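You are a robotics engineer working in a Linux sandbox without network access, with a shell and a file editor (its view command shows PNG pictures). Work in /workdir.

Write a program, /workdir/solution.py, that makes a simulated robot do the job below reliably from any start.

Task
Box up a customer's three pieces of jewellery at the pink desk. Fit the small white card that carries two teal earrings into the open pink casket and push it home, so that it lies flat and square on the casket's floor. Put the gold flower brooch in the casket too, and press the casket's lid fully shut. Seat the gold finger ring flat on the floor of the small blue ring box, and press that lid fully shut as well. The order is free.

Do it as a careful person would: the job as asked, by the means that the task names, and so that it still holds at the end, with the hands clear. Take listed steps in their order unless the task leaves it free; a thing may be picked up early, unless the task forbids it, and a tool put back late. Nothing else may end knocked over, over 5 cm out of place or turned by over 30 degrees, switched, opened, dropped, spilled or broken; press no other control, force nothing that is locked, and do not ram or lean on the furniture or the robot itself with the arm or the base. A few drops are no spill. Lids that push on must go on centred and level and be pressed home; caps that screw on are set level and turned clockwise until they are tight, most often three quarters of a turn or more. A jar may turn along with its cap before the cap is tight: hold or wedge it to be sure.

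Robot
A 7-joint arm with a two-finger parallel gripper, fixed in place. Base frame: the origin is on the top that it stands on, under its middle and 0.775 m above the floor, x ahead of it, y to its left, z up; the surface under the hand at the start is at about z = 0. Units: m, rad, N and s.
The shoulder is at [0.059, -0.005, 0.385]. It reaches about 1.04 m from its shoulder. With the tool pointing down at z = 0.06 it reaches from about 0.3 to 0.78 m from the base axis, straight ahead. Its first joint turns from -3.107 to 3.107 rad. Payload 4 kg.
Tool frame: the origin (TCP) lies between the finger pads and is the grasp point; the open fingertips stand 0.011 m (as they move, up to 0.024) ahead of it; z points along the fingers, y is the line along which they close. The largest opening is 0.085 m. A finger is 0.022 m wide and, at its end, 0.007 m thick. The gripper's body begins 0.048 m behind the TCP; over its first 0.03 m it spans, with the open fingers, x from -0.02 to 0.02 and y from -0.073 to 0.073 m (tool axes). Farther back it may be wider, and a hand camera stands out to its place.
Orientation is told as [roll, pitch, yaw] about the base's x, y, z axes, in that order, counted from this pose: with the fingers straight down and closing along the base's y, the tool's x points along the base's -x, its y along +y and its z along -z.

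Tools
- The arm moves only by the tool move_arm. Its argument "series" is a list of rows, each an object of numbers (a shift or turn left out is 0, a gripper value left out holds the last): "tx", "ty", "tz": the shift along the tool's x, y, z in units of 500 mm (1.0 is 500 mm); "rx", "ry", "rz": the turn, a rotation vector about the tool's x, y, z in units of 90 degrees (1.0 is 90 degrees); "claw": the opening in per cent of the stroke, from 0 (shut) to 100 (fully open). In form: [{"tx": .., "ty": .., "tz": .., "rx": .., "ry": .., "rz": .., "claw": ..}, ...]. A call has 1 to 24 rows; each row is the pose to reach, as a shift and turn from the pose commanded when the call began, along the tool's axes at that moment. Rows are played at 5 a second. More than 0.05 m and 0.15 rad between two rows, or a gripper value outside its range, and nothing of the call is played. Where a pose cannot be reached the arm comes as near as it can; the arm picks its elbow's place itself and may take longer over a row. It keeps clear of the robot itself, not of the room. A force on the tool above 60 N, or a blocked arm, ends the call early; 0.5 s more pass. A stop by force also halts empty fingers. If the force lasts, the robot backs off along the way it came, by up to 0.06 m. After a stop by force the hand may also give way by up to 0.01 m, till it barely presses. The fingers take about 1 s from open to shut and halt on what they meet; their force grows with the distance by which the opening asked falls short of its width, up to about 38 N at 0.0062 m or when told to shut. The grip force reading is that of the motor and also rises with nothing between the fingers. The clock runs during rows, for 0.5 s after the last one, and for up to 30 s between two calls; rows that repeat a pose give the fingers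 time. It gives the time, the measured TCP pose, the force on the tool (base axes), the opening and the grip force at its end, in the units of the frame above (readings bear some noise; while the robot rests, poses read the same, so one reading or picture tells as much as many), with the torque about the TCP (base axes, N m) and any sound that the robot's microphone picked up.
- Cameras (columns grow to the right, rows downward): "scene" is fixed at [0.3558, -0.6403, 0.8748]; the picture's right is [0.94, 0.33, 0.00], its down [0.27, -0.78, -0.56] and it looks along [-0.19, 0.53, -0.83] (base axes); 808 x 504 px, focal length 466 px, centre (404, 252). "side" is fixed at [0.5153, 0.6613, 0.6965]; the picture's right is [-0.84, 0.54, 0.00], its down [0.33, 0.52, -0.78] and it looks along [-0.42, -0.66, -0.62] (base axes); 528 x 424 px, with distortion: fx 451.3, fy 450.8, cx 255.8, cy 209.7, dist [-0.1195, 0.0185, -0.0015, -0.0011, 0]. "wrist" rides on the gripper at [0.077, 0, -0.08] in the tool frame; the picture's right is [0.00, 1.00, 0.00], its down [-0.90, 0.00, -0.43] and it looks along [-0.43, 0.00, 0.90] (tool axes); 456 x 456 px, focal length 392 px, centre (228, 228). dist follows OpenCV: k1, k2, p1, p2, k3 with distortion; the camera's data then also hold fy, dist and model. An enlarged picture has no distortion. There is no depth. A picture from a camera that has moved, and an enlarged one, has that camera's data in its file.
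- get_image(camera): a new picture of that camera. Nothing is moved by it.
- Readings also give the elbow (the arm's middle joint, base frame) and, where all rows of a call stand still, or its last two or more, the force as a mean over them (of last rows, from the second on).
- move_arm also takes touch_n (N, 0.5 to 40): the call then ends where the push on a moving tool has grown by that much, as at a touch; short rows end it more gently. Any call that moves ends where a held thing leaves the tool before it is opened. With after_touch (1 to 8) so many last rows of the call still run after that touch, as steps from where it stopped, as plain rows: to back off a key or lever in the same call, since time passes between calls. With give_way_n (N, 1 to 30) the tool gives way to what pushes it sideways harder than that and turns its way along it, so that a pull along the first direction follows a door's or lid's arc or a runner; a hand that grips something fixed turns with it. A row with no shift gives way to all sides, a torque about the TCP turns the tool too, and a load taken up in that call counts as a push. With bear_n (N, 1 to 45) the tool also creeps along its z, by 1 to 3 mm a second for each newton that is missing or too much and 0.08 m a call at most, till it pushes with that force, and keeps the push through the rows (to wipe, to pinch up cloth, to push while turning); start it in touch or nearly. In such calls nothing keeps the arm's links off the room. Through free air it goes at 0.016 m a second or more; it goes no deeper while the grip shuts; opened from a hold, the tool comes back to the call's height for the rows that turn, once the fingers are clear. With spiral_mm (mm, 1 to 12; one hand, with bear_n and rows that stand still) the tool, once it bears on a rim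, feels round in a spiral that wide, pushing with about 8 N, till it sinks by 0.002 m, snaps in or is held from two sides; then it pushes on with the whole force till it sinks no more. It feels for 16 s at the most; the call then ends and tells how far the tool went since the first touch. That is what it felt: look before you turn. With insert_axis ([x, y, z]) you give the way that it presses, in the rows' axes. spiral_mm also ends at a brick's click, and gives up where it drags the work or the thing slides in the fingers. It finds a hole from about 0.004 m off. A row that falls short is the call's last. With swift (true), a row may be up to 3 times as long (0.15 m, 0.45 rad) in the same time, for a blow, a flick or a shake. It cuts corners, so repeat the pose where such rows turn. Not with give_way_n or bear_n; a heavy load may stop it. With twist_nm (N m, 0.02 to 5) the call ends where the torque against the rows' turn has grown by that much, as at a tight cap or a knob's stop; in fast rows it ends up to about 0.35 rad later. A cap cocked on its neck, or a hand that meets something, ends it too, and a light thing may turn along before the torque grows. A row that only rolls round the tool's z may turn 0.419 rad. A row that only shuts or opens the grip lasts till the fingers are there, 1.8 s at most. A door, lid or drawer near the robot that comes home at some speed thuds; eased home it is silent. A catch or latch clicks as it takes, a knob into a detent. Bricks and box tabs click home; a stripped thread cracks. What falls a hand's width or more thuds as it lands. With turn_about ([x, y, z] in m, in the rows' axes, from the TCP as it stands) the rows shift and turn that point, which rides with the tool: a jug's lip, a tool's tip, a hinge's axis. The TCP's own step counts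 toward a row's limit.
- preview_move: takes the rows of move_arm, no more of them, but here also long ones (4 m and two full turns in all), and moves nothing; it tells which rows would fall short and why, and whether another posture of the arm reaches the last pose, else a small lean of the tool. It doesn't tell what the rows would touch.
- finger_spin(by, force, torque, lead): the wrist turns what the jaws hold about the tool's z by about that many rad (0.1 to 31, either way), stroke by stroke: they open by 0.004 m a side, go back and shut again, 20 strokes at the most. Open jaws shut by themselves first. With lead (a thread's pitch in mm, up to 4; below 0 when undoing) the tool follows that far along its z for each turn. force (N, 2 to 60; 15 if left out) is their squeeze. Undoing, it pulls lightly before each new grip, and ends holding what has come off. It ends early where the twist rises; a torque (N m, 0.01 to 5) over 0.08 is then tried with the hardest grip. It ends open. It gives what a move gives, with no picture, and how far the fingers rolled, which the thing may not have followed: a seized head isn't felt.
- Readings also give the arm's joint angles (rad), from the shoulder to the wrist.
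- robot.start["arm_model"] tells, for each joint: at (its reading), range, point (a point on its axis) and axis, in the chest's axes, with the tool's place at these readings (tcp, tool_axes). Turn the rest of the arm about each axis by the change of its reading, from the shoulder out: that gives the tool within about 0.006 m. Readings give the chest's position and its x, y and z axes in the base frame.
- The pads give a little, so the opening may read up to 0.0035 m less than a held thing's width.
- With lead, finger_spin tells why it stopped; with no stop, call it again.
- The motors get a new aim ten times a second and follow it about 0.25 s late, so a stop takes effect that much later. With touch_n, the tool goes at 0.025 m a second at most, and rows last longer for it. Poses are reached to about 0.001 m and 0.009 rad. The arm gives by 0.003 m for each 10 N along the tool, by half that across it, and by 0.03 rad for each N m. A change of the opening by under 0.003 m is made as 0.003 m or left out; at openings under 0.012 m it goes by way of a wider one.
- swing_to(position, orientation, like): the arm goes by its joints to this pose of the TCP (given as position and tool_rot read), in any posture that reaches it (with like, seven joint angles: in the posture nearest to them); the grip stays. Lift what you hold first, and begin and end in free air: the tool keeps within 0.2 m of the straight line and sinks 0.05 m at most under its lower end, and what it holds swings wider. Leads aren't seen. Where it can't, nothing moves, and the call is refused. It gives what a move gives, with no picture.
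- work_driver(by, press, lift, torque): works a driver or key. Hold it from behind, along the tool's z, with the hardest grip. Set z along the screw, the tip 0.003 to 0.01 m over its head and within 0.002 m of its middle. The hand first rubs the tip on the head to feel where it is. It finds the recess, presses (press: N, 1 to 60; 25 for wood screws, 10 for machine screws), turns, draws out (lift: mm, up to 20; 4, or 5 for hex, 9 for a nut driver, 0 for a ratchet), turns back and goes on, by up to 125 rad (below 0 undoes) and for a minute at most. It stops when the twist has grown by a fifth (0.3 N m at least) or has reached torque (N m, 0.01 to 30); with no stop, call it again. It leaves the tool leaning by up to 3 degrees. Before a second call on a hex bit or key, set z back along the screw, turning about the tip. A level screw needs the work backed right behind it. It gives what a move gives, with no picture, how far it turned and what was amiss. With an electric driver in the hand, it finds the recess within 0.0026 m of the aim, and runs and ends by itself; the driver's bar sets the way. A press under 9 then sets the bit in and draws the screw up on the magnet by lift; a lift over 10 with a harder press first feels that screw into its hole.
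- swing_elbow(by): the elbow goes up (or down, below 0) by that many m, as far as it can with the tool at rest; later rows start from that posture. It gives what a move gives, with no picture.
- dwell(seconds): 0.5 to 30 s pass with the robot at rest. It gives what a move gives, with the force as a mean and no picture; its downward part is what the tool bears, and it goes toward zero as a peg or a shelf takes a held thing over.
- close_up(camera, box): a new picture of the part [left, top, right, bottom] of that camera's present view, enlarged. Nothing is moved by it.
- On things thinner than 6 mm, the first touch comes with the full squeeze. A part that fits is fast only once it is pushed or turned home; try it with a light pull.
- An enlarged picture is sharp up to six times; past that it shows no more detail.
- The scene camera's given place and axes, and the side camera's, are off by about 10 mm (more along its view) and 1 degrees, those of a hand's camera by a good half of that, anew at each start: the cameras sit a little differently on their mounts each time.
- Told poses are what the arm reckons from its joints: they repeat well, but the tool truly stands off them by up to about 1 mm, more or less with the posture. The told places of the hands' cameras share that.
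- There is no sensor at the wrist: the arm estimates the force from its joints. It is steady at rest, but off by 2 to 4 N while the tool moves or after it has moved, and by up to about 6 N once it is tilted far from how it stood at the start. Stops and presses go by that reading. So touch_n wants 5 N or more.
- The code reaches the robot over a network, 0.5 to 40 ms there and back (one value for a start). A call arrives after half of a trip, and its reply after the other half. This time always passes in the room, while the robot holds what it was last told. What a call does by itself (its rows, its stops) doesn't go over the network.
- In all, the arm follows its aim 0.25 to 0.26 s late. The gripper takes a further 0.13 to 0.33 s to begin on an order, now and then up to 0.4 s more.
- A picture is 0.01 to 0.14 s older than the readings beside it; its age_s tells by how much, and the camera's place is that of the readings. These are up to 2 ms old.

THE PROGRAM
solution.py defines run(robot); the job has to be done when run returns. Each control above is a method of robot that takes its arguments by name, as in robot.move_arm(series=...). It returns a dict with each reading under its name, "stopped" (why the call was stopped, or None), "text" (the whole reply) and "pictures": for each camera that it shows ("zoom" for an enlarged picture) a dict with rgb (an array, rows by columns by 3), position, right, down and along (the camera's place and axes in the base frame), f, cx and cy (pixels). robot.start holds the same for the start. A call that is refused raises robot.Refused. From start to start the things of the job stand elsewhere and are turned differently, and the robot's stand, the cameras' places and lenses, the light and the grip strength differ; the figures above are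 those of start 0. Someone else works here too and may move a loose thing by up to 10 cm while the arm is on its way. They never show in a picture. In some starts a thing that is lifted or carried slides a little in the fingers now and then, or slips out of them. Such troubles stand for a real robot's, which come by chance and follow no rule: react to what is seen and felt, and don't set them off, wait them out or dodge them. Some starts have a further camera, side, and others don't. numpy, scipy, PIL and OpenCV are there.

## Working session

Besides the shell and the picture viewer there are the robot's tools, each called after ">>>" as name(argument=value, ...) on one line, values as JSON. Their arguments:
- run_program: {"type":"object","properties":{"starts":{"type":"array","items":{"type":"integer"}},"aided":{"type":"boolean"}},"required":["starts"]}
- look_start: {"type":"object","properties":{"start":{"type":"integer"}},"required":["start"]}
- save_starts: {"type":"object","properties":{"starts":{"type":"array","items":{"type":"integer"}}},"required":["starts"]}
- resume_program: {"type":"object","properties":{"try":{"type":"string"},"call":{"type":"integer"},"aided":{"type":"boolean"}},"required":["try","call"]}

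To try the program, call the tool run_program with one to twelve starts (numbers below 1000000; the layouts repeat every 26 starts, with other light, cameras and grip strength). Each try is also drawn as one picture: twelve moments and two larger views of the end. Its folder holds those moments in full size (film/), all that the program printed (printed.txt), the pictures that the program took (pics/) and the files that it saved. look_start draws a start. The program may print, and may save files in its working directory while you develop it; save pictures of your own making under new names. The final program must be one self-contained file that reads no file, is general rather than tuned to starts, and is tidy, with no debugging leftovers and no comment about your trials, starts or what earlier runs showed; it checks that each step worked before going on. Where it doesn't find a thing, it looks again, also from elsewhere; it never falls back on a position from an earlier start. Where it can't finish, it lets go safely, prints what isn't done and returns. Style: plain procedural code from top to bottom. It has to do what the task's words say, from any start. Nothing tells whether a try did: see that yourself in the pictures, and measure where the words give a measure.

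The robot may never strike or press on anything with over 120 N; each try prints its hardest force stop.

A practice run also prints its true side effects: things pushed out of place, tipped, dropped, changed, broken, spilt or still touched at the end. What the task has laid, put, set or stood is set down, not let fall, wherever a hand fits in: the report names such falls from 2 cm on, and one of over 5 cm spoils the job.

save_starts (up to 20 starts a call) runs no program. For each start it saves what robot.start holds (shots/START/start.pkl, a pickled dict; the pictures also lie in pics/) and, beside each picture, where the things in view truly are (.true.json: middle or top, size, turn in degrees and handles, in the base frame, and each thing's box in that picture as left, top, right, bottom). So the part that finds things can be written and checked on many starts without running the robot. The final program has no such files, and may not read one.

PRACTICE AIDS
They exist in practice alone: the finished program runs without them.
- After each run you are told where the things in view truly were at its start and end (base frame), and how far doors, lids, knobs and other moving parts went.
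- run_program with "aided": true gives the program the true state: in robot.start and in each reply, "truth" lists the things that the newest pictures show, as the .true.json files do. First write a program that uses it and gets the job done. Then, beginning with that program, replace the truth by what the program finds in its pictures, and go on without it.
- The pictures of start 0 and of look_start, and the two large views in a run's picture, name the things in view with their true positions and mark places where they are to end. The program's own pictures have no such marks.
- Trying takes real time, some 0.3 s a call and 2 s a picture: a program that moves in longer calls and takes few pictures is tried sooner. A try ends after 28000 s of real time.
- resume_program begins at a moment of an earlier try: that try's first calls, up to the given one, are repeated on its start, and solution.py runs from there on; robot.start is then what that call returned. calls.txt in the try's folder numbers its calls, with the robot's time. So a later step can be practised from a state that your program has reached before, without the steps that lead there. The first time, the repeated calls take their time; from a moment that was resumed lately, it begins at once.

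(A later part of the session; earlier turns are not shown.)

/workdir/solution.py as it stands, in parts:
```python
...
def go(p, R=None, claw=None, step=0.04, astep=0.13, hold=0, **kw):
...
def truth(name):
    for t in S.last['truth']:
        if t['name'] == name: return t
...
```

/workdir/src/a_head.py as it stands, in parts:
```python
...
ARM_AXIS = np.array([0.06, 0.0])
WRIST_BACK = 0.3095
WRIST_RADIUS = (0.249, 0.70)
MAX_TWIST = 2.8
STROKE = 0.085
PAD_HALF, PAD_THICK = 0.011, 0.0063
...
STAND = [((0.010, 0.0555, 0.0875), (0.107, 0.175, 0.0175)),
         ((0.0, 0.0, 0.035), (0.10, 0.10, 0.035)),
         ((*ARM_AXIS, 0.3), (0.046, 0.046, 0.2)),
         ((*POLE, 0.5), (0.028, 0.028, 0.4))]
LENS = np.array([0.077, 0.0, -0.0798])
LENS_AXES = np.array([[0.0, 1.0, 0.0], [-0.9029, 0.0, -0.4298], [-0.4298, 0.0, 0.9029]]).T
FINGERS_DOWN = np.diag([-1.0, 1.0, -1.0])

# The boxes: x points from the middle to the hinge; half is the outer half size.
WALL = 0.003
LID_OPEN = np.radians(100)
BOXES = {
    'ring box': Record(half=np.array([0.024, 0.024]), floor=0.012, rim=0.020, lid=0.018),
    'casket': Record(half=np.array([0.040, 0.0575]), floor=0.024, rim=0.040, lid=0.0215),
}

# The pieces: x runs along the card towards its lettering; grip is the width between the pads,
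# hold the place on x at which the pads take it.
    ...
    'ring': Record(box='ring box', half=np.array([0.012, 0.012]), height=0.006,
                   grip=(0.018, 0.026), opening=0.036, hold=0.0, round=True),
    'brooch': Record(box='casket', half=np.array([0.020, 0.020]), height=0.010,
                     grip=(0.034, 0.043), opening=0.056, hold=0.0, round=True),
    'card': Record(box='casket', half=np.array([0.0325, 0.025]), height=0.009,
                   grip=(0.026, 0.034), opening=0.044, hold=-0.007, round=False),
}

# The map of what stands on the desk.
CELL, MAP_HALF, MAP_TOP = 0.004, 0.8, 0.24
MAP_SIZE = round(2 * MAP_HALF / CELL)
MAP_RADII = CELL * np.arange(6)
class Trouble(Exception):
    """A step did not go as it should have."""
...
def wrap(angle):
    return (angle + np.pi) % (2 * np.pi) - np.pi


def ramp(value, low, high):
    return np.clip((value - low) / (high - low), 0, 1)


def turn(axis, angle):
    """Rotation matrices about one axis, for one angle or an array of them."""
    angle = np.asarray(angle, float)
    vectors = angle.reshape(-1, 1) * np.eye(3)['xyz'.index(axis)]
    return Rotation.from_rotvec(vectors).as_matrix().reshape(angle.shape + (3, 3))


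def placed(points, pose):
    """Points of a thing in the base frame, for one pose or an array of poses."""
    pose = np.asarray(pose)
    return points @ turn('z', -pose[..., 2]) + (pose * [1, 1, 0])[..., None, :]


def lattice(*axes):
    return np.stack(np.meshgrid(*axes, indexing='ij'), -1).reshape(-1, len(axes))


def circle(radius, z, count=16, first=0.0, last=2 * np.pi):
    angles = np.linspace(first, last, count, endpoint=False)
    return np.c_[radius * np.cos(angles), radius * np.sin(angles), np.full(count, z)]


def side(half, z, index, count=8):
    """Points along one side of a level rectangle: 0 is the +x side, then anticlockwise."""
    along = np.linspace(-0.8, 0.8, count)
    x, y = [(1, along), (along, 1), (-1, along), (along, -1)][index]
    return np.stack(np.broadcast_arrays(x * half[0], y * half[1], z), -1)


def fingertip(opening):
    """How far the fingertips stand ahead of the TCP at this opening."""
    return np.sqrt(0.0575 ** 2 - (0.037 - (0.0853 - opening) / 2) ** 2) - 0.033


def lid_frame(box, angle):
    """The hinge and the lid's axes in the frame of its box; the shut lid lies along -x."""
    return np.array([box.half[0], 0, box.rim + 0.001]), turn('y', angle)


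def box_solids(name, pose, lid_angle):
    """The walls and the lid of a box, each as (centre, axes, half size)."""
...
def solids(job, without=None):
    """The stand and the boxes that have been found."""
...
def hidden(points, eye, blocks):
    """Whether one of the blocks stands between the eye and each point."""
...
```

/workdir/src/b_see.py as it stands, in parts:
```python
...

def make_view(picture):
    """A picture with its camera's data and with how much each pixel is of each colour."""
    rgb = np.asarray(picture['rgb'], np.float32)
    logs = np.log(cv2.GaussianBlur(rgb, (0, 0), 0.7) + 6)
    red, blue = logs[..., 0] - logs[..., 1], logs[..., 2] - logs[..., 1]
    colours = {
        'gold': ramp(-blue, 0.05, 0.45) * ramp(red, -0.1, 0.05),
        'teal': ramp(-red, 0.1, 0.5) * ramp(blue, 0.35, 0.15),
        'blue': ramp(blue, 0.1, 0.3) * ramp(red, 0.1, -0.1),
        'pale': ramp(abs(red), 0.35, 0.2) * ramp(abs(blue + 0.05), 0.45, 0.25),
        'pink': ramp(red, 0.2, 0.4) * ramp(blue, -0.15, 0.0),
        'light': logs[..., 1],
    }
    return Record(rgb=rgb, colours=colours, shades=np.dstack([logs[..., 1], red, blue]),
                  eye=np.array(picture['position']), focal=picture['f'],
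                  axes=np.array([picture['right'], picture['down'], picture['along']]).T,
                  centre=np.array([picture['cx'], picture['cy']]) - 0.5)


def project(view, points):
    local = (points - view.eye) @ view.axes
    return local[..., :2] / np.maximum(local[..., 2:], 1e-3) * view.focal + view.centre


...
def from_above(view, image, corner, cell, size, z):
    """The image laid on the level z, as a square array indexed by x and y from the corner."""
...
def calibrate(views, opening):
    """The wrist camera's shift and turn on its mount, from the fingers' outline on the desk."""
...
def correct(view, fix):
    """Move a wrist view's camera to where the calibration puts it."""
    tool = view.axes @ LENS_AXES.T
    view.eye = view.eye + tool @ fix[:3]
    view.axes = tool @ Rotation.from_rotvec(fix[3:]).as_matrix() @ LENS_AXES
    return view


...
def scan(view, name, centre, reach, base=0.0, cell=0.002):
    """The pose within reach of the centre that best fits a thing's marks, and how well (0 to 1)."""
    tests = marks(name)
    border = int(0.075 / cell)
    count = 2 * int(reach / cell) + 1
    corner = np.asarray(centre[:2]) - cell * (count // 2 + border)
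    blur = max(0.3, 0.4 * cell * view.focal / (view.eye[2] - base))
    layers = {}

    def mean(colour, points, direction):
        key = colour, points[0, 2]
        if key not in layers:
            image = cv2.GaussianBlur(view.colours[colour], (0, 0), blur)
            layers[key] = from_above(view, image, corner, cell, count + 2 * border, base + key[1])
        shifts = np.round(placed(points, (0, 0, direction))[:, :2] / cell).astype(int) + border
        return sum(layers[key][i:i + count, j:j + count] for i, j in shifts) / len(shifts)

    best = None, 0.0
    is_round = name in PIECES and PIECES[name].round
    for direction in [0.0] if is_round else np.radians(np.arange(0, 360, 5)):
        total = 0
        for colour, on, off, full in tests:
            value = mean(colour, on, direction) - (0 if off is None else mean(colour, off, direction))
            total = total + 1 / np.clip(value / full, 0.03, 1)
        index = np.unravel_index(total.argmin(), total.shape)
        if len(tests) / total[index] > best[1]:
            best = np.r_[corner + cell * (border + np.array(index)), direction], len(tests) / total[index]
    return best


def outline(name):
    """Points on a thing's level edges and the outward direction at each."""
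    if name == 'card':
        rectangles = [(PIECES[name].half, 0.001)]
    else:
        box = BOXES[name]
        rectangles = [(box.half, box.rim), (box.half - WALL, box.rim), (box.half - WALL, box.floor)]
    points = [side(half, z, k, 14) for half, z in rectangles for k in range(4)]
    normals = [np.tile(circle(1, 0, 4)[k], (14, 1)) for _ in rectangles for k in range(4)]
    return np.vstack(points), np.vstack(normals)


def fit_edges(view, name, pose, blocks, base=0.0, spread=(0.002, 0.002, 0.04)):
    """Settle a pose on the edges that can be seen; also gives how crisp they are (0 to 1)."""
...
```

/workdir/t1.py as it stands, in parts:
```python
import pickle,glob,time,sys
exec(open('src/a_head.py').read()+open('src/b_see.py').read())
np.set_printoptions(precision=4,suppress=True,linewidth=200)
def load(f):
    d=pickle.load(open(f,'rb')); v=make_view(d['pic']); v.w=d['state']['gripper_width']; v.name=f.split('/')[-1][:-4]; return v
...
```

```bash
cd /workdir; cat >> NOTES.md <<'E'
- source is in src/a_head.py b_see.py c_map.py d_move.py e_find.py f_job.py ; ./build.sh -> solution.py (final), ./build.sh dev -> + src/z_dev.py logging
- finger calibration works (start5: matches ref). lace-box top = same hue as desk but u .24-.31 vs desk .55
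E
python3 - <<'E'
s=open('src/a_head.py').read()
s=s.replace("WRIST_RADIUS = (0.249, 0.70)\nMAX_TWIST = 2.8\n","WRIST_RADIUS = (0.247, 0.70)\nMAX_AZIMUTH = np.radians(99)\nMAX_TWIST = 2.7\n")
s=s.replace("FINGERS_DOWN = np.diag([-1.0, 1.0, -1.0])\n","FINGERS_DOWN = np.diag([-1.0, 1.0, -1.0])\nUP = np.array([0.0, 0.0, 1.0])\nHOVER = 0.065\n")
s=s.replace("grip=(0.018, 0.026)","grip=0.022").replace("grip=(0.034, 0.043)","grip=0.038").replace("grip=(0.026, 0.034)","grip=0.030")
open('src/a_head.py','w').write(s)
s=open('src/b_see.py').read()
a=s.index("    best = None, 0.0\n    is_round"); b=s.index("def outline")
s=s[:a]+'''    scores, directions = np.zeros((2, count, count))
    is_round = name in PIECES and PIECES[name].round
    for direction in [0.0] if is_round else np.radians(np.arange(0, 360, 5)):
        total = 0
        for colour, on, off, full in tests:
            value = mean(colour, on, direction) - (0 if off is None else mean(colour, off, direction))
            total = total + 1 / np.clip(value / full, 0.03, 1.5)
        directions[len(tests) / total > scores] = direction
        scores = np.maximum(scores, len(tests) / total)
    peaks = []
    for _ in range(3):
        index = np.unravel_index(scores.argmax(), scores.shape)
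        peaks.append((scores[index], np.r_[corner + cell * (border + np.array(index)), directions[index]]))
        cv2.circle(scores, (int(index[1]), int(index[0])), int(0.03 / cell), 0, -1)
    return peaks


'''+s[b:]
s=s.replace("The pose within reach of the centre that best fits a thing's marks, and how well (0 to 1).","The poses within reach of the centre that best fit a thing's marks, as (score, pose), best first.")
s=s.replace("def make_view(picture):","def make_view(picture, blocks):").replace("return Record(rgb=rgb, colours","return Record(rgb=rgb, blocks=blocks, peaks={}, colours")
s=s.replace("'pink': ramp(red, 0.2, 0.4) * ramp(blue, -0.15, 0.0),","'pink': ramp(red, 0.2, 0.4) * ramp(blue, -0.2, -0.05),")
open('src/b_see.py','w').write(s)
E
cat > src/c_map.py <<'E'
# -------------------------------------------------------------------------------- free space

def desk_tint(view):
    """The desk's brightness, redness and blueness in a view that shows much of it."""
    bright = (view.colours['pink'] > 0.9) & (view.rgb[..., 0] > 110) & (view.rgb[..., 0] < 245)
    return np.median(view.shades[bright], 0)


def bare_desk(job, view):
    """The pixels that show smooth pink desk, rather than clutter, a box or the robot."""
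    light, red, blue = (cv2.GaussianBlur(view.shades, (0, 0), 0.8) - job.tint).transpose(2, 0, 1)
    grain = cv2.blur(abs(view.shades[..., 0] - cv2.GaussianBlur(view.shades[..., 0], (0, 0), 2)), (5, 5))
    rich = red > np.where(view.rgb[..., 0] > 248, -0.3, -0.13)
    bare = rich & (red < 0.25) & (abs(blue + 0.02) < 0.1) & (light > -1.5) & (grain < 0.04)
    rows, columns = bare.shape
    pixels = lattice(np.arange(1.5, rows, 4), np.arange(1.5, columns, 4))[:, ::-1]
    rays = np.c_[(pixels - view.centre) / view.focal, np.ones(len(pixels))] @ view.axes.T
    ground = view.eye - rays * view.eye[2] / np.minimum(rays[:, 2:], -0.2)
    covered = hidden(ground, view.eye, solids(job) + view.blocks) | (rays[:, 2] > -0.2)
    covered = cv2.dilate(covered.reshape(-1, len(np.arange(1.5, columns, 4))).astype(np.uint8), None)
    bare &= cv2.resize(covered, (columns, rows)) == 0
    return cv2.morphologyEx(bare.astype(np.float32), cv2.MORPH_OPEN, np.ones((5, 5), np.uint8))


def carve(job, view):
    """Lower the map wherever this view looks through to the bare desk."""
    bare = bare_desk(job, view)
    for z in np.arange(0, min(MAP_TOP, view.eye[2] - 0.05), 0.006):
        through = from_above(view, bare, (-MAP_HALF, -MAP_HALF), CELL, MAP_SIZE, z) > 0.9
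        job.carved[through & (job.carved > z)] = z


def recarve(job):
    job.carved = np.full((MAP_SIZE, MAP_SIZE), MAP_TOP, np.float32)
    for view in job.views:
        carve(job, view)


def cells_of(points):
    index = np.clip(np.round((points[..., :2] + MAP_HALF) / CELL).astype(int), 0, MAP_SIZE - 1)
    return index[..., 0], index[..., 1]


def bare_share(job, centre, radius):
    """How much of a circle on the desk has been seen bare."""
    return np.mean(job.carved[cells_of(circle(radius, 0, 24)[:, :2] + centre[:2])] == 0)


def update_heights(job):
    """The desk's extent, and the clutter's greatest height within each of MAP_RADII of each cell."""
    bare = cv2.morphologyEx((job.carved == 0).astype(np.uint8), cv2.MORPH_OPEN, np.ones((4, 4), np.uint8))
    parts = ndimage.label(bare)[0]
    largest = parts == np.bincount(parts[parts > 0]).argmax()
    corners = cv2.boxPoints(cv2.minAreaRect(cv2.findNonZero(largest.astype(np.uint8))))
    job.desk = cv2.fillConvexPoly(np.zeros_like(bare), corners.round().astype(np.int32), 1) > 0
    heights = job.carved * job.desk
    known = [((*STAND[0][0][:2], 0), np.add(STAND[0][1][:2], 0.008))]
    for name, pose in job.poses.items():
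        if name in BOXES:
            behind = 0.4 * BOXES[name].half[0] + BOXES[name].lid
            middle = placed(np.array([[behind / 2, 0, 0]]), pose)[0]
            known.append(((*middle[:2], pose[2]), BOXES[name].half + [behind / 2 + 0.008, 0.008]))
        else:
            known.append((pose, PIECES[name].half + 0.008))
    for pose, (x, y) in known:
        corners = placed(np.array([[x, y, 0], [-x, y, 0], [-x, -y, 0], [x, -y, 0]]), pose)
        cv2.fillConvexPoly(heights, np.stack(cells_of(corners)[::-1], -1).astype(np.int32), 0)
    heights = cv2.morphologyEx(heights, cv2.MORPH_OPEN, np.ones((3, 3), np.uint8))
    job.heights = [cv2.dilate(heights, cv2.getStructuringElement(cv2.MORPH_ELLIPSE, (2 * k + 1, 2 * k + 1)))
                   for k in range(len(MAP_RADII))]


def held_corners(held):
    """Points round the piece in the fingers, in the tool frame."""
    piece = PIECES[held.name]
    rim = circle(piece.half[0], 0, 12) if piece.round else lattice(*[[-1, 0, 1]] * 2, [0]) * [*piece.half, 0]
    level = placed(rim, (0, 0, held.turned)) + held.offset
    return level @ attitude(0, held.pitch, 0)


def hand_shape(opening, held=None):
    """Points on the outside of the hand in the tool frame, each followed by the margin it wants."""
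    inner, tip = opening / 2, fingertip(opening)
    knuckle = np.array([0.061, -0.0635]) + opening / STROKE * np.array([0.007, -0.0235])
    finger = np.array([[PAD_HALF, inner, tip, 0.003],
                       [PAD_HALF, inner + PAD_THICK, tip, 0.003],
                       [PAD_HALF, inner + PAD_THICK, tip - 0.0062, 0.003],
                       [0.0075, inner + 0.0135, tip - 0.0062, 0.003],
                       [0.0075, inner + 0.0135, tip - 0.034, 0.004],
                       [0.0135, inner + 0.031, tip - 0.048, 0.008],
                       [0.0135, *knuckle, 0.010],
                       [0.0195, 0.0375, -0.1, 0.010]])
    profile = np.vstack([finger[:3], *[np.linspace(a, b, 3, endpoint=False) for a, b in zip(finger[3:], finger[4:])],
                         np.linspace(finger[2], [PAD_HALF, inner + PAD_THICK, tip - 0.0375, 0.004], 4)[1:],
                         np.linspace([0.0195, inner + 0.007, tip - 0.04, 0.006], [0.0195, 0.013, -0.078, 0.01], 3)])
    parts = [profile * [x, y, 1, 1] for x in (-1, 0, 1) for y in (-1, 1)]
    bulky = [circle(0.0375, z, 12) for z in (-0.078, -0.105, -0.13)]
    bulky += [circle(0.046, z, 12) for z in (-0.155, -0.19, -0.23, -0.27)]
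    bulky.append(LENS + lattice([-0.021, 0, 0.021], [-0.021, 0, 0.021], [-0.025, 0.005]) @ LENS_AXES.T)
    bulky.append(lattice([0.08], [-0.045, 0, 0.045], [-0.15, -0.2]))
    parts += [np.c_[points, np.full(len(points), 0.012)] for points in bulky]
    if held:
        corners = held_corners(held)
        parts.append(np.c_[corners, np.full(len(corners), 0.003)])
    return np.vstack(parts)


def hand_blocks(job):
    """What the fingers and the piece in them hide from the wrist camera, as (centre, axes, half size)."""
    inner, tip = job.opening / 2, fingertip(job.opening)
    finger = [((0, inner + 0.0032, tip - 0.019), (0.0115, 0.004, 0.0195)),
              ((0, inner + 0.008, tip - 0.025), (0.008, 0.007, 0.0195)),
              ((0, inner + 0.018, tip - 0.058), (0.02, 0.018, 0.022))]
    blocks = [(job.tcp + job.tool @ np.multiply(centre, [1, sign, 1]), job.tool, np.array(half))
              for centre, half in finger for sign in (-1, 1)]
    if job.held:
        base, pose = held_pose(job)
        half = np.r_[PIECES[job.held.name].half + 0.003, 0.0003]
        blocks.append((np.r_[pose[:2], base], turn('z', pose[2]), half))
    return blocks


def crowding(job, tcps, tools, shape, room=0.0, without=None):
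    """How far the hand intrudes on its margins at each pose: 0 is clear, 1 is touching."""
    points = (tcps[..., None, :] + shape[:, :3] @ np.swapaxes(tools, -1, -2)).astype(np.float32)
    cells = cells_of(points)
    gap = np.full(points.shape[:-1], 1.0)
    for radius, heights in zip(MAP_RADII, job.heights):
        top = heights[cells]
        gap = np.minimum(gap, np.where(top > 0, np.hypot(radius, np.maximum(points[..., 2] - top, 0)), 1))
    for centre, axes, half in solids(job, without):
        beyond = abs((points - centre) @ axes) - half
        gap = np.minimum(gap, np.linalg.norm(np.maximum(beyond, 0), axis=-1) + np.minimum(beyond.max(-1), 0))
    intrusion = np.maximum(1 - gap / (shape[:, 3] + room), 0) ** 2
    return intrusion.max(-1) + 5 * intrusion.mean(-1)


E
cat > src/d_move.py <<'E'
# ------------------------------------------------------------------------------------ moving

def attitude(heading, pitch, roll):
    """Tool axes with the camera towards the heading; a positive pitch lifts the camera's side."""
    return turn('z', np.add(heading, np.pi)) @ FINGERS_DOWN @ turn('y', pitch) @ turn('x', roll)


def angle_between(tools, other):
    return np.arccos(np.clip(((tools * other).sum((-1, -2)) - 1) / 2, -1, 1))


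def posture(tcps, tools):
    """Tool poses as the arm takes them: the wrist's radius and azimuth, height, twist and lean."""
    wrist = tcps[..., :2] - WRIST_BACK * tools[..., :2, 2] - ARM_AXIS
    azimuth = np.arctan2(wrist[..., 1], wrist[..., 0])
    local = turn('z', -azimuth) @ tools
    x, z = local[..., 0], local[..., 2]
    level = x + x[..., 2:] / (1 - z[..., 2:]) * (z - UP)
    twist = np.arctan2(level[..., 1], level[..., 0])
    return np.stack([np.linalg.norm(wrist, axis=-1), azimuth, tcps[..., 2], twist, z[..., 0], z[..., 1]], -1)


def tool_poses(postures):
    radius, azimuth, height, twist, outward, across = postures.T
    z = np.c_[outward, across, -np.sqrt(1 - outward ** 2 - across ** 2)]
    level = np.c_[np.cos(twist), np.sin(twist), 0 * twist]
    x = level - (level * z).sum(1, keepdims=True) / (1 - z[:, 2:]) * (z - UP)
    tools = turn('z', azimuth) @ np.stack([x, np.cross(z, x), z], -1)
    wrist = ARM_AXIS + radius[:, None] * np.c_[np.cos(azimuth), np.sin(azimuth)]
    return np.c_[wrist + WRIST_BACK * tools[:, :2, 2], height], tools


def lowest(tools, opening):
    """How far the lowest corner of the pads lies under the TCP."""
    corners = lattice([-PAD_HALF, PAD_HALF], np.array([-1, 1]) * (opening / 2 + PAD_THICK), [fingertip(opening)])
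    return -(tools[..., 2, :] @ corners.T).min(-1)


def held_pose(job):
    """The height and the pose of the piece in the fingers, as far as they are known."""
    level = job.tool @ attitude(0, job.held.pitch, 0).T
    middle = job.tcp + level @ job.held.offset
    return middle[2], np.r_[middle[:2], np.arctan2(level[1, 0], level[0, 0]) + job.held.turned]


def note(job, reply):
    """Keep the robot's newest readings."""
    job.tcp = np.array(reply['position'], float)
    job.tool = Rotation.from_euler('xyz', reply['tool_rot']).as_matrix() @ FINGERS_DOWN
    job.opening = min(max(reply['gripper_width'], 0.0), STROKE)
    job.roll_joint = reply['joint angles'][6]
    return reply.get('stopped')


def still_held(job):
    """Give up the hold if the fingers have closed past the piece."""
    if job.held and job.opening < PIECES[job.held.name].grip - 0.008:
        name = job.held.name
        job.last_seen[name] = 0.0, held_pose(job)[1]
        job.held = None
        raise Trouble(f'the {name} slipped out of the fingers')


def play(job, tcps, tools, **options):
    """Move through these poses; gives the reason if the move was stopped on the way."""
    for first in range(0, len(tcps), 24):
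        shifts = (tcps[first:first + 24] - job.tcp) @ job.tool / 0.5
        turns = Rotation.from_matrix(job.tool.T @ tools[first:first + 24]).as_rotvec() / (np.pi / 2)
        rows = [dict(zip(('tx', 'ty', 'tz', 'rx', 'ry', 'rz'), row)) for row in np.c_[shifts, turns].tolist()]
        try:
            stopped = note(job, job.robot.move_arm(series=rows, **options))
        except job.robot.Refused as refusal:
            raise Trouble(f'a move was refused: {refusal}')
        if stopped and job.held:
            note(job, job.robot.dwell(seconds=0.6))
        still_held(job)
        if stopped:
            return stopped
    return None


def straight(job, tcp, tool, step=0.02, **options):
    swing = Rotation.from_matrix(job.tool.T @ tool).as_rotvec()
    count = int(max(np.linalg.norm(tcp - job.tcp) / step, np.linalg.norm(swing) / 0.08)) + 1
    shares = np.linspace(0, 1, count + 1)[1:, None]
    return play(job, job.tcp + shares * (tcp - job.tcp),
                job.tool @ Rotation.from_rotvec(shares * swing).as_matrix(), **options)


def feel(job, tcp, tool, step=0.001, force=6):
    """Go straight towards a pose; tells whether something firm was met on the way."""
    while straight(job, tcp, tool, step, touch_n=force):
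        stop = job.tcp
        if np.linalg.norm(tcp - stop) < 0.0015:
            return False
        probe = stop + (tcp - stop) * min(1, 0.005 / np.linalg.norm(tcp - stop))
        if straight(job, probe, tool, 0.001, touch_n=force) and np.linalg.norm(job.tcp - stop) < 0.0015:
            return True
    return False


def set_fingers(job, opening):
    if abs(opening - job.opening) > 0.002:
        note(job, job.robot.move_arm(series=[{'claw': 100 * min(opening / STROKE, 1)}]))


def glide(start, end, step):
    """Poses between two postures, no farther apart than the step."""
    tcps, tools = tool_poses(np.linspace(start, end, 9))
    longest = max(np.linalg.norm(np.diff(tcps, axis=0), axis=1).max(), angle_between(tools[1:], tools[:-1]).max() / 3.3)
    return tool_poses(np.linspace(start, end, int(8 * longest / step) + 2)[1:])


def drawn_back(tcp, tool, height):
    """The posture reached by drawing the tool back along its axis to this height."""
    result = posture(tcp + tool[:, 2] * max(height - tcp[2], 0) / tool[2, 2], tool)
    result[0] = max(result[0], WRIST_RADIUS[0])
    return result


def travel(job, tcp, tool):
    """Go up, across and down to a pose; a piece is carried as low as the way allows."""
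    start, end = posture(job.tcp, job.tool), posture(tcp, tool)
    winding = job.roll_joint + wrap(start[3] - job.roll_joint) - start[3]
    start[3] += winding
    low = min(job.tcp[2], tcp[2])
    if not job.held:
        low = min(0.22, low + 0.8 * max(np.linalg.norm(tcp - job.tcp) + 0.1 * abs(end[3] - start[3]) - 0.02, 0))
    shape = hand_shape(job.opening, job.held)
    ways = []
    for height in np.arange(low, max(low, MAP_TOP) + 0.05, 0.015):
        rise, fall = drawn_back(job.tcp, job.tool, height), drawn_back(tcp, tool, height)
        rise[3] = start[3] + wrap(rise[3] - start[3])
        crowded = crowding(job, *glide(rise, fall, 0.015), shape, room=0.01).max()
        ways.append((crowded + 2 * height, [start, rise, fall, end]))
        if crowded == 0:
            break
    way = min(ways, key=lambda option: option[0])[1]
    for first, last in zip(way, way[1:]):
        if abs(last - first).max() > 0.004:
            stopped = play(job, *glide(first, last, 0.022 if job.held else 0.036))
            if stopped:
                raise Trouble(f'the arm was stopped: {stopped}')
    for _ in range(3):
        off = np.linalg.norm(tcp - job.tcp) + 0.1 * angle_between(tool, job.tool)
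        if off < 0.0025:
            return
        if off > 0.04 or straight(job, tcp, tool):
            break
    if off > 0.005:
        raise Trouble('the arm could not reach its pose')


def choose(job, tools, routes, costs, shape, without=None):
    """The option that is within reach, clear of its surroundings and cheapest: (cost, index)."""
    radius, azimuth, _, twist = np.moveaxis(posture(routes, tools[:, None])[..., :4], -1, 0)
    reachable = (radius >= WRIST_RADIUS[0]) & (radius < WRIST_RADIUS[1]) \
        & (azimuth < MAX_AZIMUTH) & (abs(twist) < MAX_TWIST)
    costs = costs + 0.3 * ramp(abs(twist[:, 0]), 2.0, MAX_TWIST) + 0.05 * angle_between(tools, job.tool)
    for tool in job.tried:
        costs = costs + ramp(angle_between(tools, tool), 0.5, 0.0)
    order = np.argsort(costs)
    order = order[reachable.all(1)[order] & np.isfinite(costs[order])]
    best = np.inf, None
    for first in range(0, len(order), 16):
        batch = order[first:first + 16]
        if costs[batch[0]] >= best[0]:
            break
        stations = np.concatenate([routes[batch], (routes[batch, 1:] + routes[batch, :-1]) / 2], 1)
        totals = costs[batch] + 6 * crowding(job, stations, tools[batch, None], shape, without=without).max(1)
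        if totals.min() < best[0]:
            best = totals.min(), batch[totals.argmin()]
    return best


def line_up(job, options, opening, look, without=None):
    """Go to the start of the best route and look again there, until the route holds good."""
    for _ in range(4):
        tools, routes, costs = options()
        index = choose(job, tools, routes, costs, hand_shape(opening, job.held), without)[1]
        if index is None:
            raise Trouble('no way of holding the hand is within reach')
        job.chosen = tools[index]
        travel(job, routes[index, 0], tools[index])
        if not job.held:
            set_fingers(job, opening)
        look()
        tool, route = (values[index] for values in options()[:2])
        if np.linalg.norm(route[0] - job.tcp) < 0.006 and angle_between(tool, job.tool) < 0.1:
            straight(job, route[0], tool)
            return route, tool
    raise Trouble('things did not stay where they were seen')


E
cat > src/e_find.py <<'E'
# ----------------------------------------------------------------------------------- finding

def wide_view(job):
    picture = job.robot.get_image(camera='wrist')['pictures']['wrist']
    return correct(make_view(picture, hand_blocks(job)), job.fix)


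def keep_view(job):
    """Take a whole picture, keep it for searching and add it to the map."""
    job.views.append(wide_view(job))
    carve(job, job.views[-1])


def close_view(job, points):
    """An enlarged picture of the part of the wrist camera's view that holds these points."""
    first = job.views[0]
    lens = Record(eye=job.tcp + job.tool @ LENS, axes=job.tool @ LENS_AXES, focal=first.focal, centre=first.centre)
    pixels = project(correct(lens, job.fix), points)
    limit = min(first.rgb.shape[:2])
    size = int(np.clip(np.ptp(pixels, axis=0).max(), limit / 5, limit))
    left, top = np.clip((pixels.min(0) + pixels.max(0) - size) / 2, 0, limit - size).astype(int).tolist()
    picture = job.robot.close_up(camera='wrist', box=[left, top, left + size, top + size])['pictures']['zoom']
    return correct(make_view(picture, hand_blocks(job)), job.fix)


def survey(job):
    """Look over the desk, ring by ring round the arm, for as far as the desk goes."""
    start = posture(job.tcp, job.tool)
    start[2] = max(start[2], 0.33)
    straight(job, *(values[0] for values in tool_poses(start[None])))
    set_fingers(job, 0.07)
    spots = [(np.array([radius, azimuth, height, 0, np.sin(pitch), 0]),
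              ARM_AXIS + seen * np.array([np.cos(azimuth), np.sin(azimuth)]))
             for radius, height, pitch, seen in ((0.25, 0.31, 0.26, 0.28), (0.33, 0.34, 0.44, 0.50))
             for azimuth in MAX_AZIMUTH - 0.02 - np.radians(np.arange(0, 260, 32))]
    near = list(range(len(spots) // 2))
    while near:
        index = min(near, key=lambda k: abs(spots[k][0] - posture(job.tcp, job.tool))[[0, 1, 0]].sum())
        travel(job, *(values[0] for values in tool_poses(spots.pop(index)[0][None])))
        job.views.append(wide_view(job))
        job.tint = np.median([desk_tint(view) for view in job.views], 0)
        carve(job, job.views[-1])
        near = [k for k, (_, seen) in enumerate(spots) if bare_share(job, seen, 0.06) > 0.15]
    job.fix = calibrate(job.views, job.opening)
    for view in job.views:
        correct(view, job.fix)
    recarve(job)
    update_heights(job)


def look_at(job, target, distance, aim):
    """Bring the camera as nearly over a point as it can be, with the point aim off the tool's axis."""
    heading, pitch, roll = lattice(np.radians(np.arange(0, 360, 15)), aim + np.radians([-30, -20, -10, 0, 10, 20]),
                                   np.radians([-25, -12, 0, 12, 25])).T
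    tools = attitude(heading, pitch, roll)
    rays = tools @ [-np.sin(aim), 0, np.cos(aim)]
    eyes = target - distance * rays
    blocked = hidden(target + 0.03 * UP, eyes, solids(job)[:len(STAND)])
    costs = 8 * (1 + rays[:, 2]) + 0.5 * roll ** 2 + 3 * blocked
    for eye in job.looked_from:
        costs += ramp(np.linalg.norm(eyes - eye, axis=1), 0.1, 0.0)
    tcps = eyes - tools @ LENS
    index = choose(job, tools, tcps[:, None], costs, hand_shape(job.opening, job.held))[1]
    if index is None:
        return False
    travel(job, tcps[index], tools[index])
    job.looked_from.append(eyes[index])
    keep_view(job)
    return True


def extent(name, pose, base, slack):
    """Points that bound a thing and the slack round it."""
    if name in PIECES:
        return circle(max(PIECES[name].half) * 1.3 + slack, base, 8) + [*pose[:2], 0]
    box = BOXES[name]
    reach = max(box.half) + slack
    return np.vstack([circle(1.3 * reach, 0, 8), circle(reach, box.rim + 2 * box.half[0], 8)]) + [*pose[:2], 0]


def confirm(job, name, pose, base, slack=0.02):
    """Look closely for a thing near a pose from where the camera is, and note where it lies."""
    view = close_view(job, extent(name, pose, base, slack))
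    is_round = name in PIECES and PIECES[name].round
    score, pose = scan(view, name, pose, slack, base, 0.0004 if is_round else 0.001)[0]
    if score < 0.7:
        return False
    if name == 'card':
        pose = fit_edges(view, name, pose, view.blocks + solids(job), base)[0]
    elif name in BOXES:
        pose = fit_edges(view, name, pose, view.blocks + box_solids(name, pose, LID_OPEN))[0]
    job.poses[name] = pose
    job.last_seen[name] = base, pose
    update_heights(job)
    return True


def sightings(job, name):
    """Where the kept views may show a thing, on the desk or in an open box: (score, base, pose)."""
    found = []
    for view in job.views:
        if name not in view.peaks:
            ahead = view.axes[:, 2] / min(view.axes[2, 2], -0.5)
            peaks = scan(view, name, view.eye - ahead * view.eye[2], 0.7 * view.eye[2])
            view.peaks[name] = [(score, 0.0, pose) for score, pose in peaks]
            for box in BOXES:
                if name in PIECES and box in job.poses and job.lids[box] > 0:
                    score, pose = scan(view, name, job.poses[box], max(BOXES[box].half), BOXES[box].floor)[0]
                    if inside(job, box, pose):
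                        view.peaks[name].append((score + 0.2, BOXES[box].floor, pose))
        found += view.peaks[name]
    radius = 1.3 * max((BOXES.get(name) or PIECES[name]).half) + 0.015
    return [(score * (1 if base else ramp(bare_share(job, pose, radius), 0.0, 0.4)), base, pose)
            for score, base, pose in found if job.desk[cells_of(pose)]]


def inside(job, box, pose, margin=0.0):
    local = (pose[:2] - job.poses[box][:2]) @ turn('z', job.poses[box][2])[:2, :2]
    return (abs(local) < BOXES[box].half - WALL - margin).all()


def find(job, name):
    """Find a thing: try where it was last, then its likeliest sightings, then look from elsewhere."""
    job.poses.pop(name, None)
    job.looked_from = []
    last = job.last_seen.get(name)
    origin = last[1][:2] if last else job.tcp[:2]
    places = [place for place in lattice(*[np.arange(-0.7, 0.71, 0.14)] * 2)
              if job.desk[cells_of(place)] and np.linalg.norm(place - ARM_AXIS) < 0.62]
    places.sort(key=lambda place: np.linalg.norm(place - origin))
    places = [pose[:2] for box, pose in job.poses.items() if box in BOXES and not last] + places
    rejected = []
    for _ in range(40):
        leads = [(2.0, *last)] if last and not rejected else sightings(job, name)
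        leads = [lead for lead in leads if lead[0] > 0.35 and sum(
            np.linalg.norm(lead[2][:2] - spot) < 0.015 for spot in rejected) < (2 if lead[0] > 0.7 else 1)]
        if leads:
            _, base, pose = max(leads, key=lambda lead: lead[0])
            distance, aim = (0.40, 0.14) if job.held else (0.33, 0.26)
            if look_at(job, np.r_[pose[:2], base], distance, aim) and confirm(job, name, pose, base):
                return
            rejected.append(pose[:2])
        elif places:
            look_at(job, np.r_[places.pop(0), 0], 0.33, 0.3)
        else:
            break
    raise Trouble(f'the {name} was not found')


def refresh_piece(job, name):
    base, pose = job.last_seen[name]
    if not confirm(job, name, pose, base):
        keep_view(job)
        find(job, name)


def refresh_box(job, name):
    """Measure a box again from where the camera is; if it isn't there any more, find it."""
    pose = job.poses[name]
    view = close_view(job, placed(outline(name)[0] * [1.3, 1.3, 1], pose))
    fitted, crisp = fit_edges(view, name, pose, view.blocks + solids(job))
    if crisp > 0.55 and np.linalg.norm(fitted[:2] - pose[:2]) < 0.005:
        job.poses[name] = fitted
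        job.last_seen[name] = 0.0, fitted
    else:
        find(job, name)


def refresh_held_card(job):
    """Measure how the card sits in the fingers."""
    base, pose = held_pose(job)
    view = wide_view(job)
    fitted, crisp = fit_edges(view, 'card', pose, view.blocks[:-1], base, (0.003, 0.003, 0.08))
    if crisp > 0.5:
        job.held.offset[:2] += (fitted - pose)[:2] @ turn('z', pose[2] - job.held.turned)[:2, :2]
        job.held.turned += fitted[2] - pose[2]


E
cat > src/f_job.py <<'E'
# ----------------------------------------------------------------------------------- the job

def grasps(job, name):
    """Ways of taking a piece: the tools, the TCPs as the fingers close, and the angles."""
    piece = PIECES[name]
    base, pose = job.last_seen[name]
    headings = np.radians(np.arange(0, 360, 10)) if piece.round else pose[2] + np.array([0, np.pi])
    angles = lattice(headings, PITCHES, [0] if piece.round else np.radians([-5, -2.5, 0, 2.5, 5]))
    tools = attitude(*angles.T)
    pinch = np.zeros((len(tools), 3))
    pinch[:, 0] = -0.007 * np.clip(angles[:, 1] / 0.3, -1, 1)
    pinch[:, 2] = fingertip(piece.grip) - 0.003
    tcps = placed(np.array([[piece.hold, 0, 0]]), pose) - np.einsum('nij,nj->ni', tools, pinch)
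    tcps[:, 2] = base + piece.sheet + TIP_GAP + lowest(tools, piece.grip)
    return tools, tcps, angles


def hold_of(job, name, tcp, heading, pitch):
    """How a piece sits in the fingers when they take it at this pose."""
    base, pose = job.last_seen[name]
    offset = (np.r_[pose[:2], base] - tcp) @ turn('z', heading) * [1, 0, 1]
    turned = 0.0 if PIECES[name].round else wrap(pose[2] - heading)
    return Record(name=name, offset=offset, pitch=pitch, turned=turned)


def far_end(job):
    """The sign of the casket's y at the end that is farther from the arm."""
    pose = job.poses['casket']
    return np.sign((pose[:2] - ARM_AXIS) @ turn('z', pose[2])[:2, 1]) or 1.0


def placings(job, held):
    """Ways of lowering the piece in the fingers onto the floor of its box."""
    piece = PIECES[held.name]
    box, pose = BOXES[piece.box], job.poses[piece.box]
    if held.name == 'card':
        headings, shifts = np.array([0, np.pi]) - wrap(2 * held.turned) / 2, [CARD_SHIFT]
    elif held.name == 'brooch':
        headings, shifts = np.radians(np.arange(0, 360, 10)), [-0.008, -0.002, 0.004]
    else:
        headings, shifts = np.radians(np.arange(0, 360, 45)), [0.0]
    heading, roll, shift = lattice(pose[2] + headings, np.radians([-2.5, 0, 2.5]), shifts).T
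    tools = attitude(heading, held.pitch, roll)
    spots = np.c_[0 * shift, shift * (far_end(job) if piece.box == 'casket' else 0), 0 * shift + box.floor]
    offset = held.offset * [piece.box == 'casket', 1, 1]
    tcps = placed(spots, pose) - tools @ (offset @ attitude(0, held.pitch, 0))
    costs = 100 * roll ** 2 + 0.3 * (1 + np.cos(heading - pose[2]))
    return tools, np.stack([tcps + HOVER * UP, tcps], 1), costs


def pick(job, name):
    """Take a piece from where it lies, in a way that also lets it be laid into its box."""
    piece = PIECES[name]
    base = job.last_seen[name][0]
    opening = piece.grip + 0.007 if base else piece.opening
    tools, tcps, angles = grasps(job, name)
    later = {}
    for pitch in PITCHES:
        k = np.argmin(abs(angles[:, 1] - pitch) + abs(angles[:, 2]))
        held = hold_of(job, name, tcps[k], *angles[k, :2])
        later[pitch] = choose(job, *placings(job, held), hand_shape(piece.grip + RELEASE, held))[0]

    def options():
        tools, tcps, angles = grasps(job, name)
        hovers = tcps - HOVER * tools[:, :, 2]
        rim = circle(max(piece.half), job.last_seen[name][0] + 0.004, 8) + [*job.poses[name][:2], 0]
        unseen = hidden(rim, (hovers + tools @ LENS)[:, None], solids(job)).mean(1)
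        costs = 3 * angles[:, 1] ** 2 + 150 * angles[:, 2] ** 2 + 3 * unseen + [later[p] for p in angles[:, 1]]
        return tools, np.stack([hovers, tcps], 1), costs

    (hover, tcp), tool = line_up(job, options, opening, lambda: refresh_piece(job, name))
    reach = lowest(tool, piece.grip) - lowest(tool, job.opening) + TIP_GAP
    contact = tcp - reach * UP
    if not feel(job, contact - 0.008 * tool[:, 2], tool, 0.005, 8):
        straight(job, contact - 0.004 * UP, tool, 0.001, touch_n=6)
    if job.tcp[2] > contact[2] + 0.003:
        raise Trouble(f'the fingers met something over the {name}')
    tcp[2] = np.clip(job.tcp[2], contact[2] - 0.0015, contact[2] + 0.001) + reach
    straight(job, tcp, tool)
    set_fingers(job, 0.0)
    if abs(job.opening - piece.grip) > 0.005:
        width = job.opening
        set_fingers(job, opening)
        raise Trouble(f'the fingers closed to {1000 * width:.0f} mm, which is not the {name}')
    heading = np.arctan2(tool[1, 1], tool[0, 1]) + np.pi / 2
    job.held = hold_of(job, name, job.tcp, heading, np.arctan2(tool[2, 0], -tool[2, 2]))
    job.taken_at = job.tcp, job.tool
    del job.poses[name]
    if straight(job, hover, tool, 0.01):
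        raise Trouble(f'the {name} could not be lifted')


def let_go(job):
    """Open the fingers just enough to leave the piece where it stands, and rise from it."""
    job.last_seen[job.held.name] = (max(held_pose(job)[0], 0.0), held_pose(job)[1])
    job.held = None
    set_fingers(job, job.opening + RELEASE)
    straight(job, job.tcp + HOVER * UP, job.tool, 0.008)


def place(job, name):
    """Lower the piece in the fingers onto the floor of its box, push it home and let go."""
    piece = PIECES[name]
    box = BOXES[piece.box]

    def look():
        if name == 'card':
            refresh_held_card(job)
        refresh_box(job, piece.box)

    (_, tcp), tool = line_up(job, lambda: placings(job, job.held), job.opening + RELEASE, look)
    if not feel(job, tcp + 0.006 * UP, tool, 0.004, 7):
        straight(job, tcp - 0.005 * UP, tool, 0.001, touch_n=6)
    if job.tcp[2] > tcp[2] + 0.0065:
        raise Trouble(f'the {name} did not reach the floor of the {piece.box}')
    if piece.push:
        straight(job, job.tcp - 0.012 * UP, tool, 0.001, touch_n=piece.push)
    let_go(job)
    job.last_seen[name] = box.floor, job.last_seen[name][1]


def lies_well(job, name):
    """Look whether a piece lies on the floor of its box, the card square to the casket's walls."""
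    piece = PIECES[name]
    refresh_piece(job, name)
    base, pose = job.last_seen[name]
    if base != BOXES[piece.box].floor:
        return False
    refresh_box(job, piece.box)
    askew = abs(wrap(2 * (pose[2] - job.poses[piece.box][2]))) / 2
    return inside(job, piece.box, pose, min(piece.half) - 0.004) and (piece.round or askew < np.radians(3))


def nudge_brooch(job):
    """Slide the brooch to the near end of the casket with the shut fingers, to make room for the card."""
    box, radius = BOXES['casket'], PIECES['brooch'].half[0]
    goal = WALL + radius + 0.001 - box.half[1]

    def brooch_at():
        pose = job.poses['casket']
        return (job.poses['brooch'][:2] - pose[:2]) @ turn('z', pose[2])[:2, :2] * [1, far_end(job)]

    def options():
        pose, (x, y) = job.poses['casket'], brooch_at()
        heading, pitch, roll = lattice(pose[2] + np.radians([0, 90, 180, 270]), *[np.radians(np.arange(-15, 16, 5))] * 2).T
        tools = attitude(heading, pitch, roll)
        stand_off = radius + np.where(abs(np.sin(heading - pose[2])) > 0.5, PAD_HALF, PUSH_FACE)
        ends = [placed(np.c_[x + 0 * stand_off, far_end(job) * (along + stand_off), 0 * stand_off], pose)
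                for along in (y + 0.006, goal)]
        first, last = (end - fingertip(0) * tools[:, :, 2] * [1, 1, 0]
                       + np.outer(box.floor + 0.002 + lowest(tools, 0), UP) for end in ends)
        costs = 3 * (pitch ** 2 + roll ** 2) + 0.3 * (1 + np.cos(heading - pose[2]))
        return tools, np.stack([first + HOVER * UP, first, last, last + HOVER * UP], 1), costs

    for _ in range(3):
        if brooch_at()[1] < goal + 0.006:
            return
        route, tool = line_up(job, options, 0.0, lambda: (refresh_piece(job, 'brooch'), refresh_box(job, 'casket')))
        if not feel(job, route[1], tool, 0.004, 7):
            straight(job, route[2], tool, 0.003, touch_n=8)
        straight(job, job.tcp + 0.002 * (route[1] - route[2]) / np.linalg.norm(route[1] - route[2]), tool)
        straight(job, job.tcp + HOVER * UP, tool, 0.01)
        job.last_seen['brooch'] = box.floor, np.r_[placed(np.array([[brooch_at()[0], far_end(job) * goal, 0]]), job.poses['casket'])[0, :2], 0]
        if not lies_well(job, 'brooch'):
            raise Trouble('the brooch is not in the casket')
    raise Trouble('the brooch would not slide aside')


def pack(job, name):
    """Put a piece into its box, unless it is there already, and check that it lies well."""
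    piece = PIECES[name]
    if piece.box not in job.poses:
        find(job, piece.box)
    if not job.held:
        if name not in job.poses:
            find(job, name)
        if not (job.last_seen[name][0] and lies_well(job, name)):
            pick(job, name)
    if job.held:
        place(job, name)
        if not lies_well(job, name):
            raise Trouble(f'the {name} does not lie well in the {piece.box}')
    if name == 'brooch':
        nudge_brooch(job)


def shut(job, name):
    """Swing a lid over with the shut fingers, press it home and check its height."""
    box = BOXES[name]
    if name not in job.poses:
        find(job, name)

    def options():
        pose = job.poses[name]
        heading, pitch, roll = lattice(pose[2] + np.radians([0, 90, 150, 165, 180, 195, 210, 270]),
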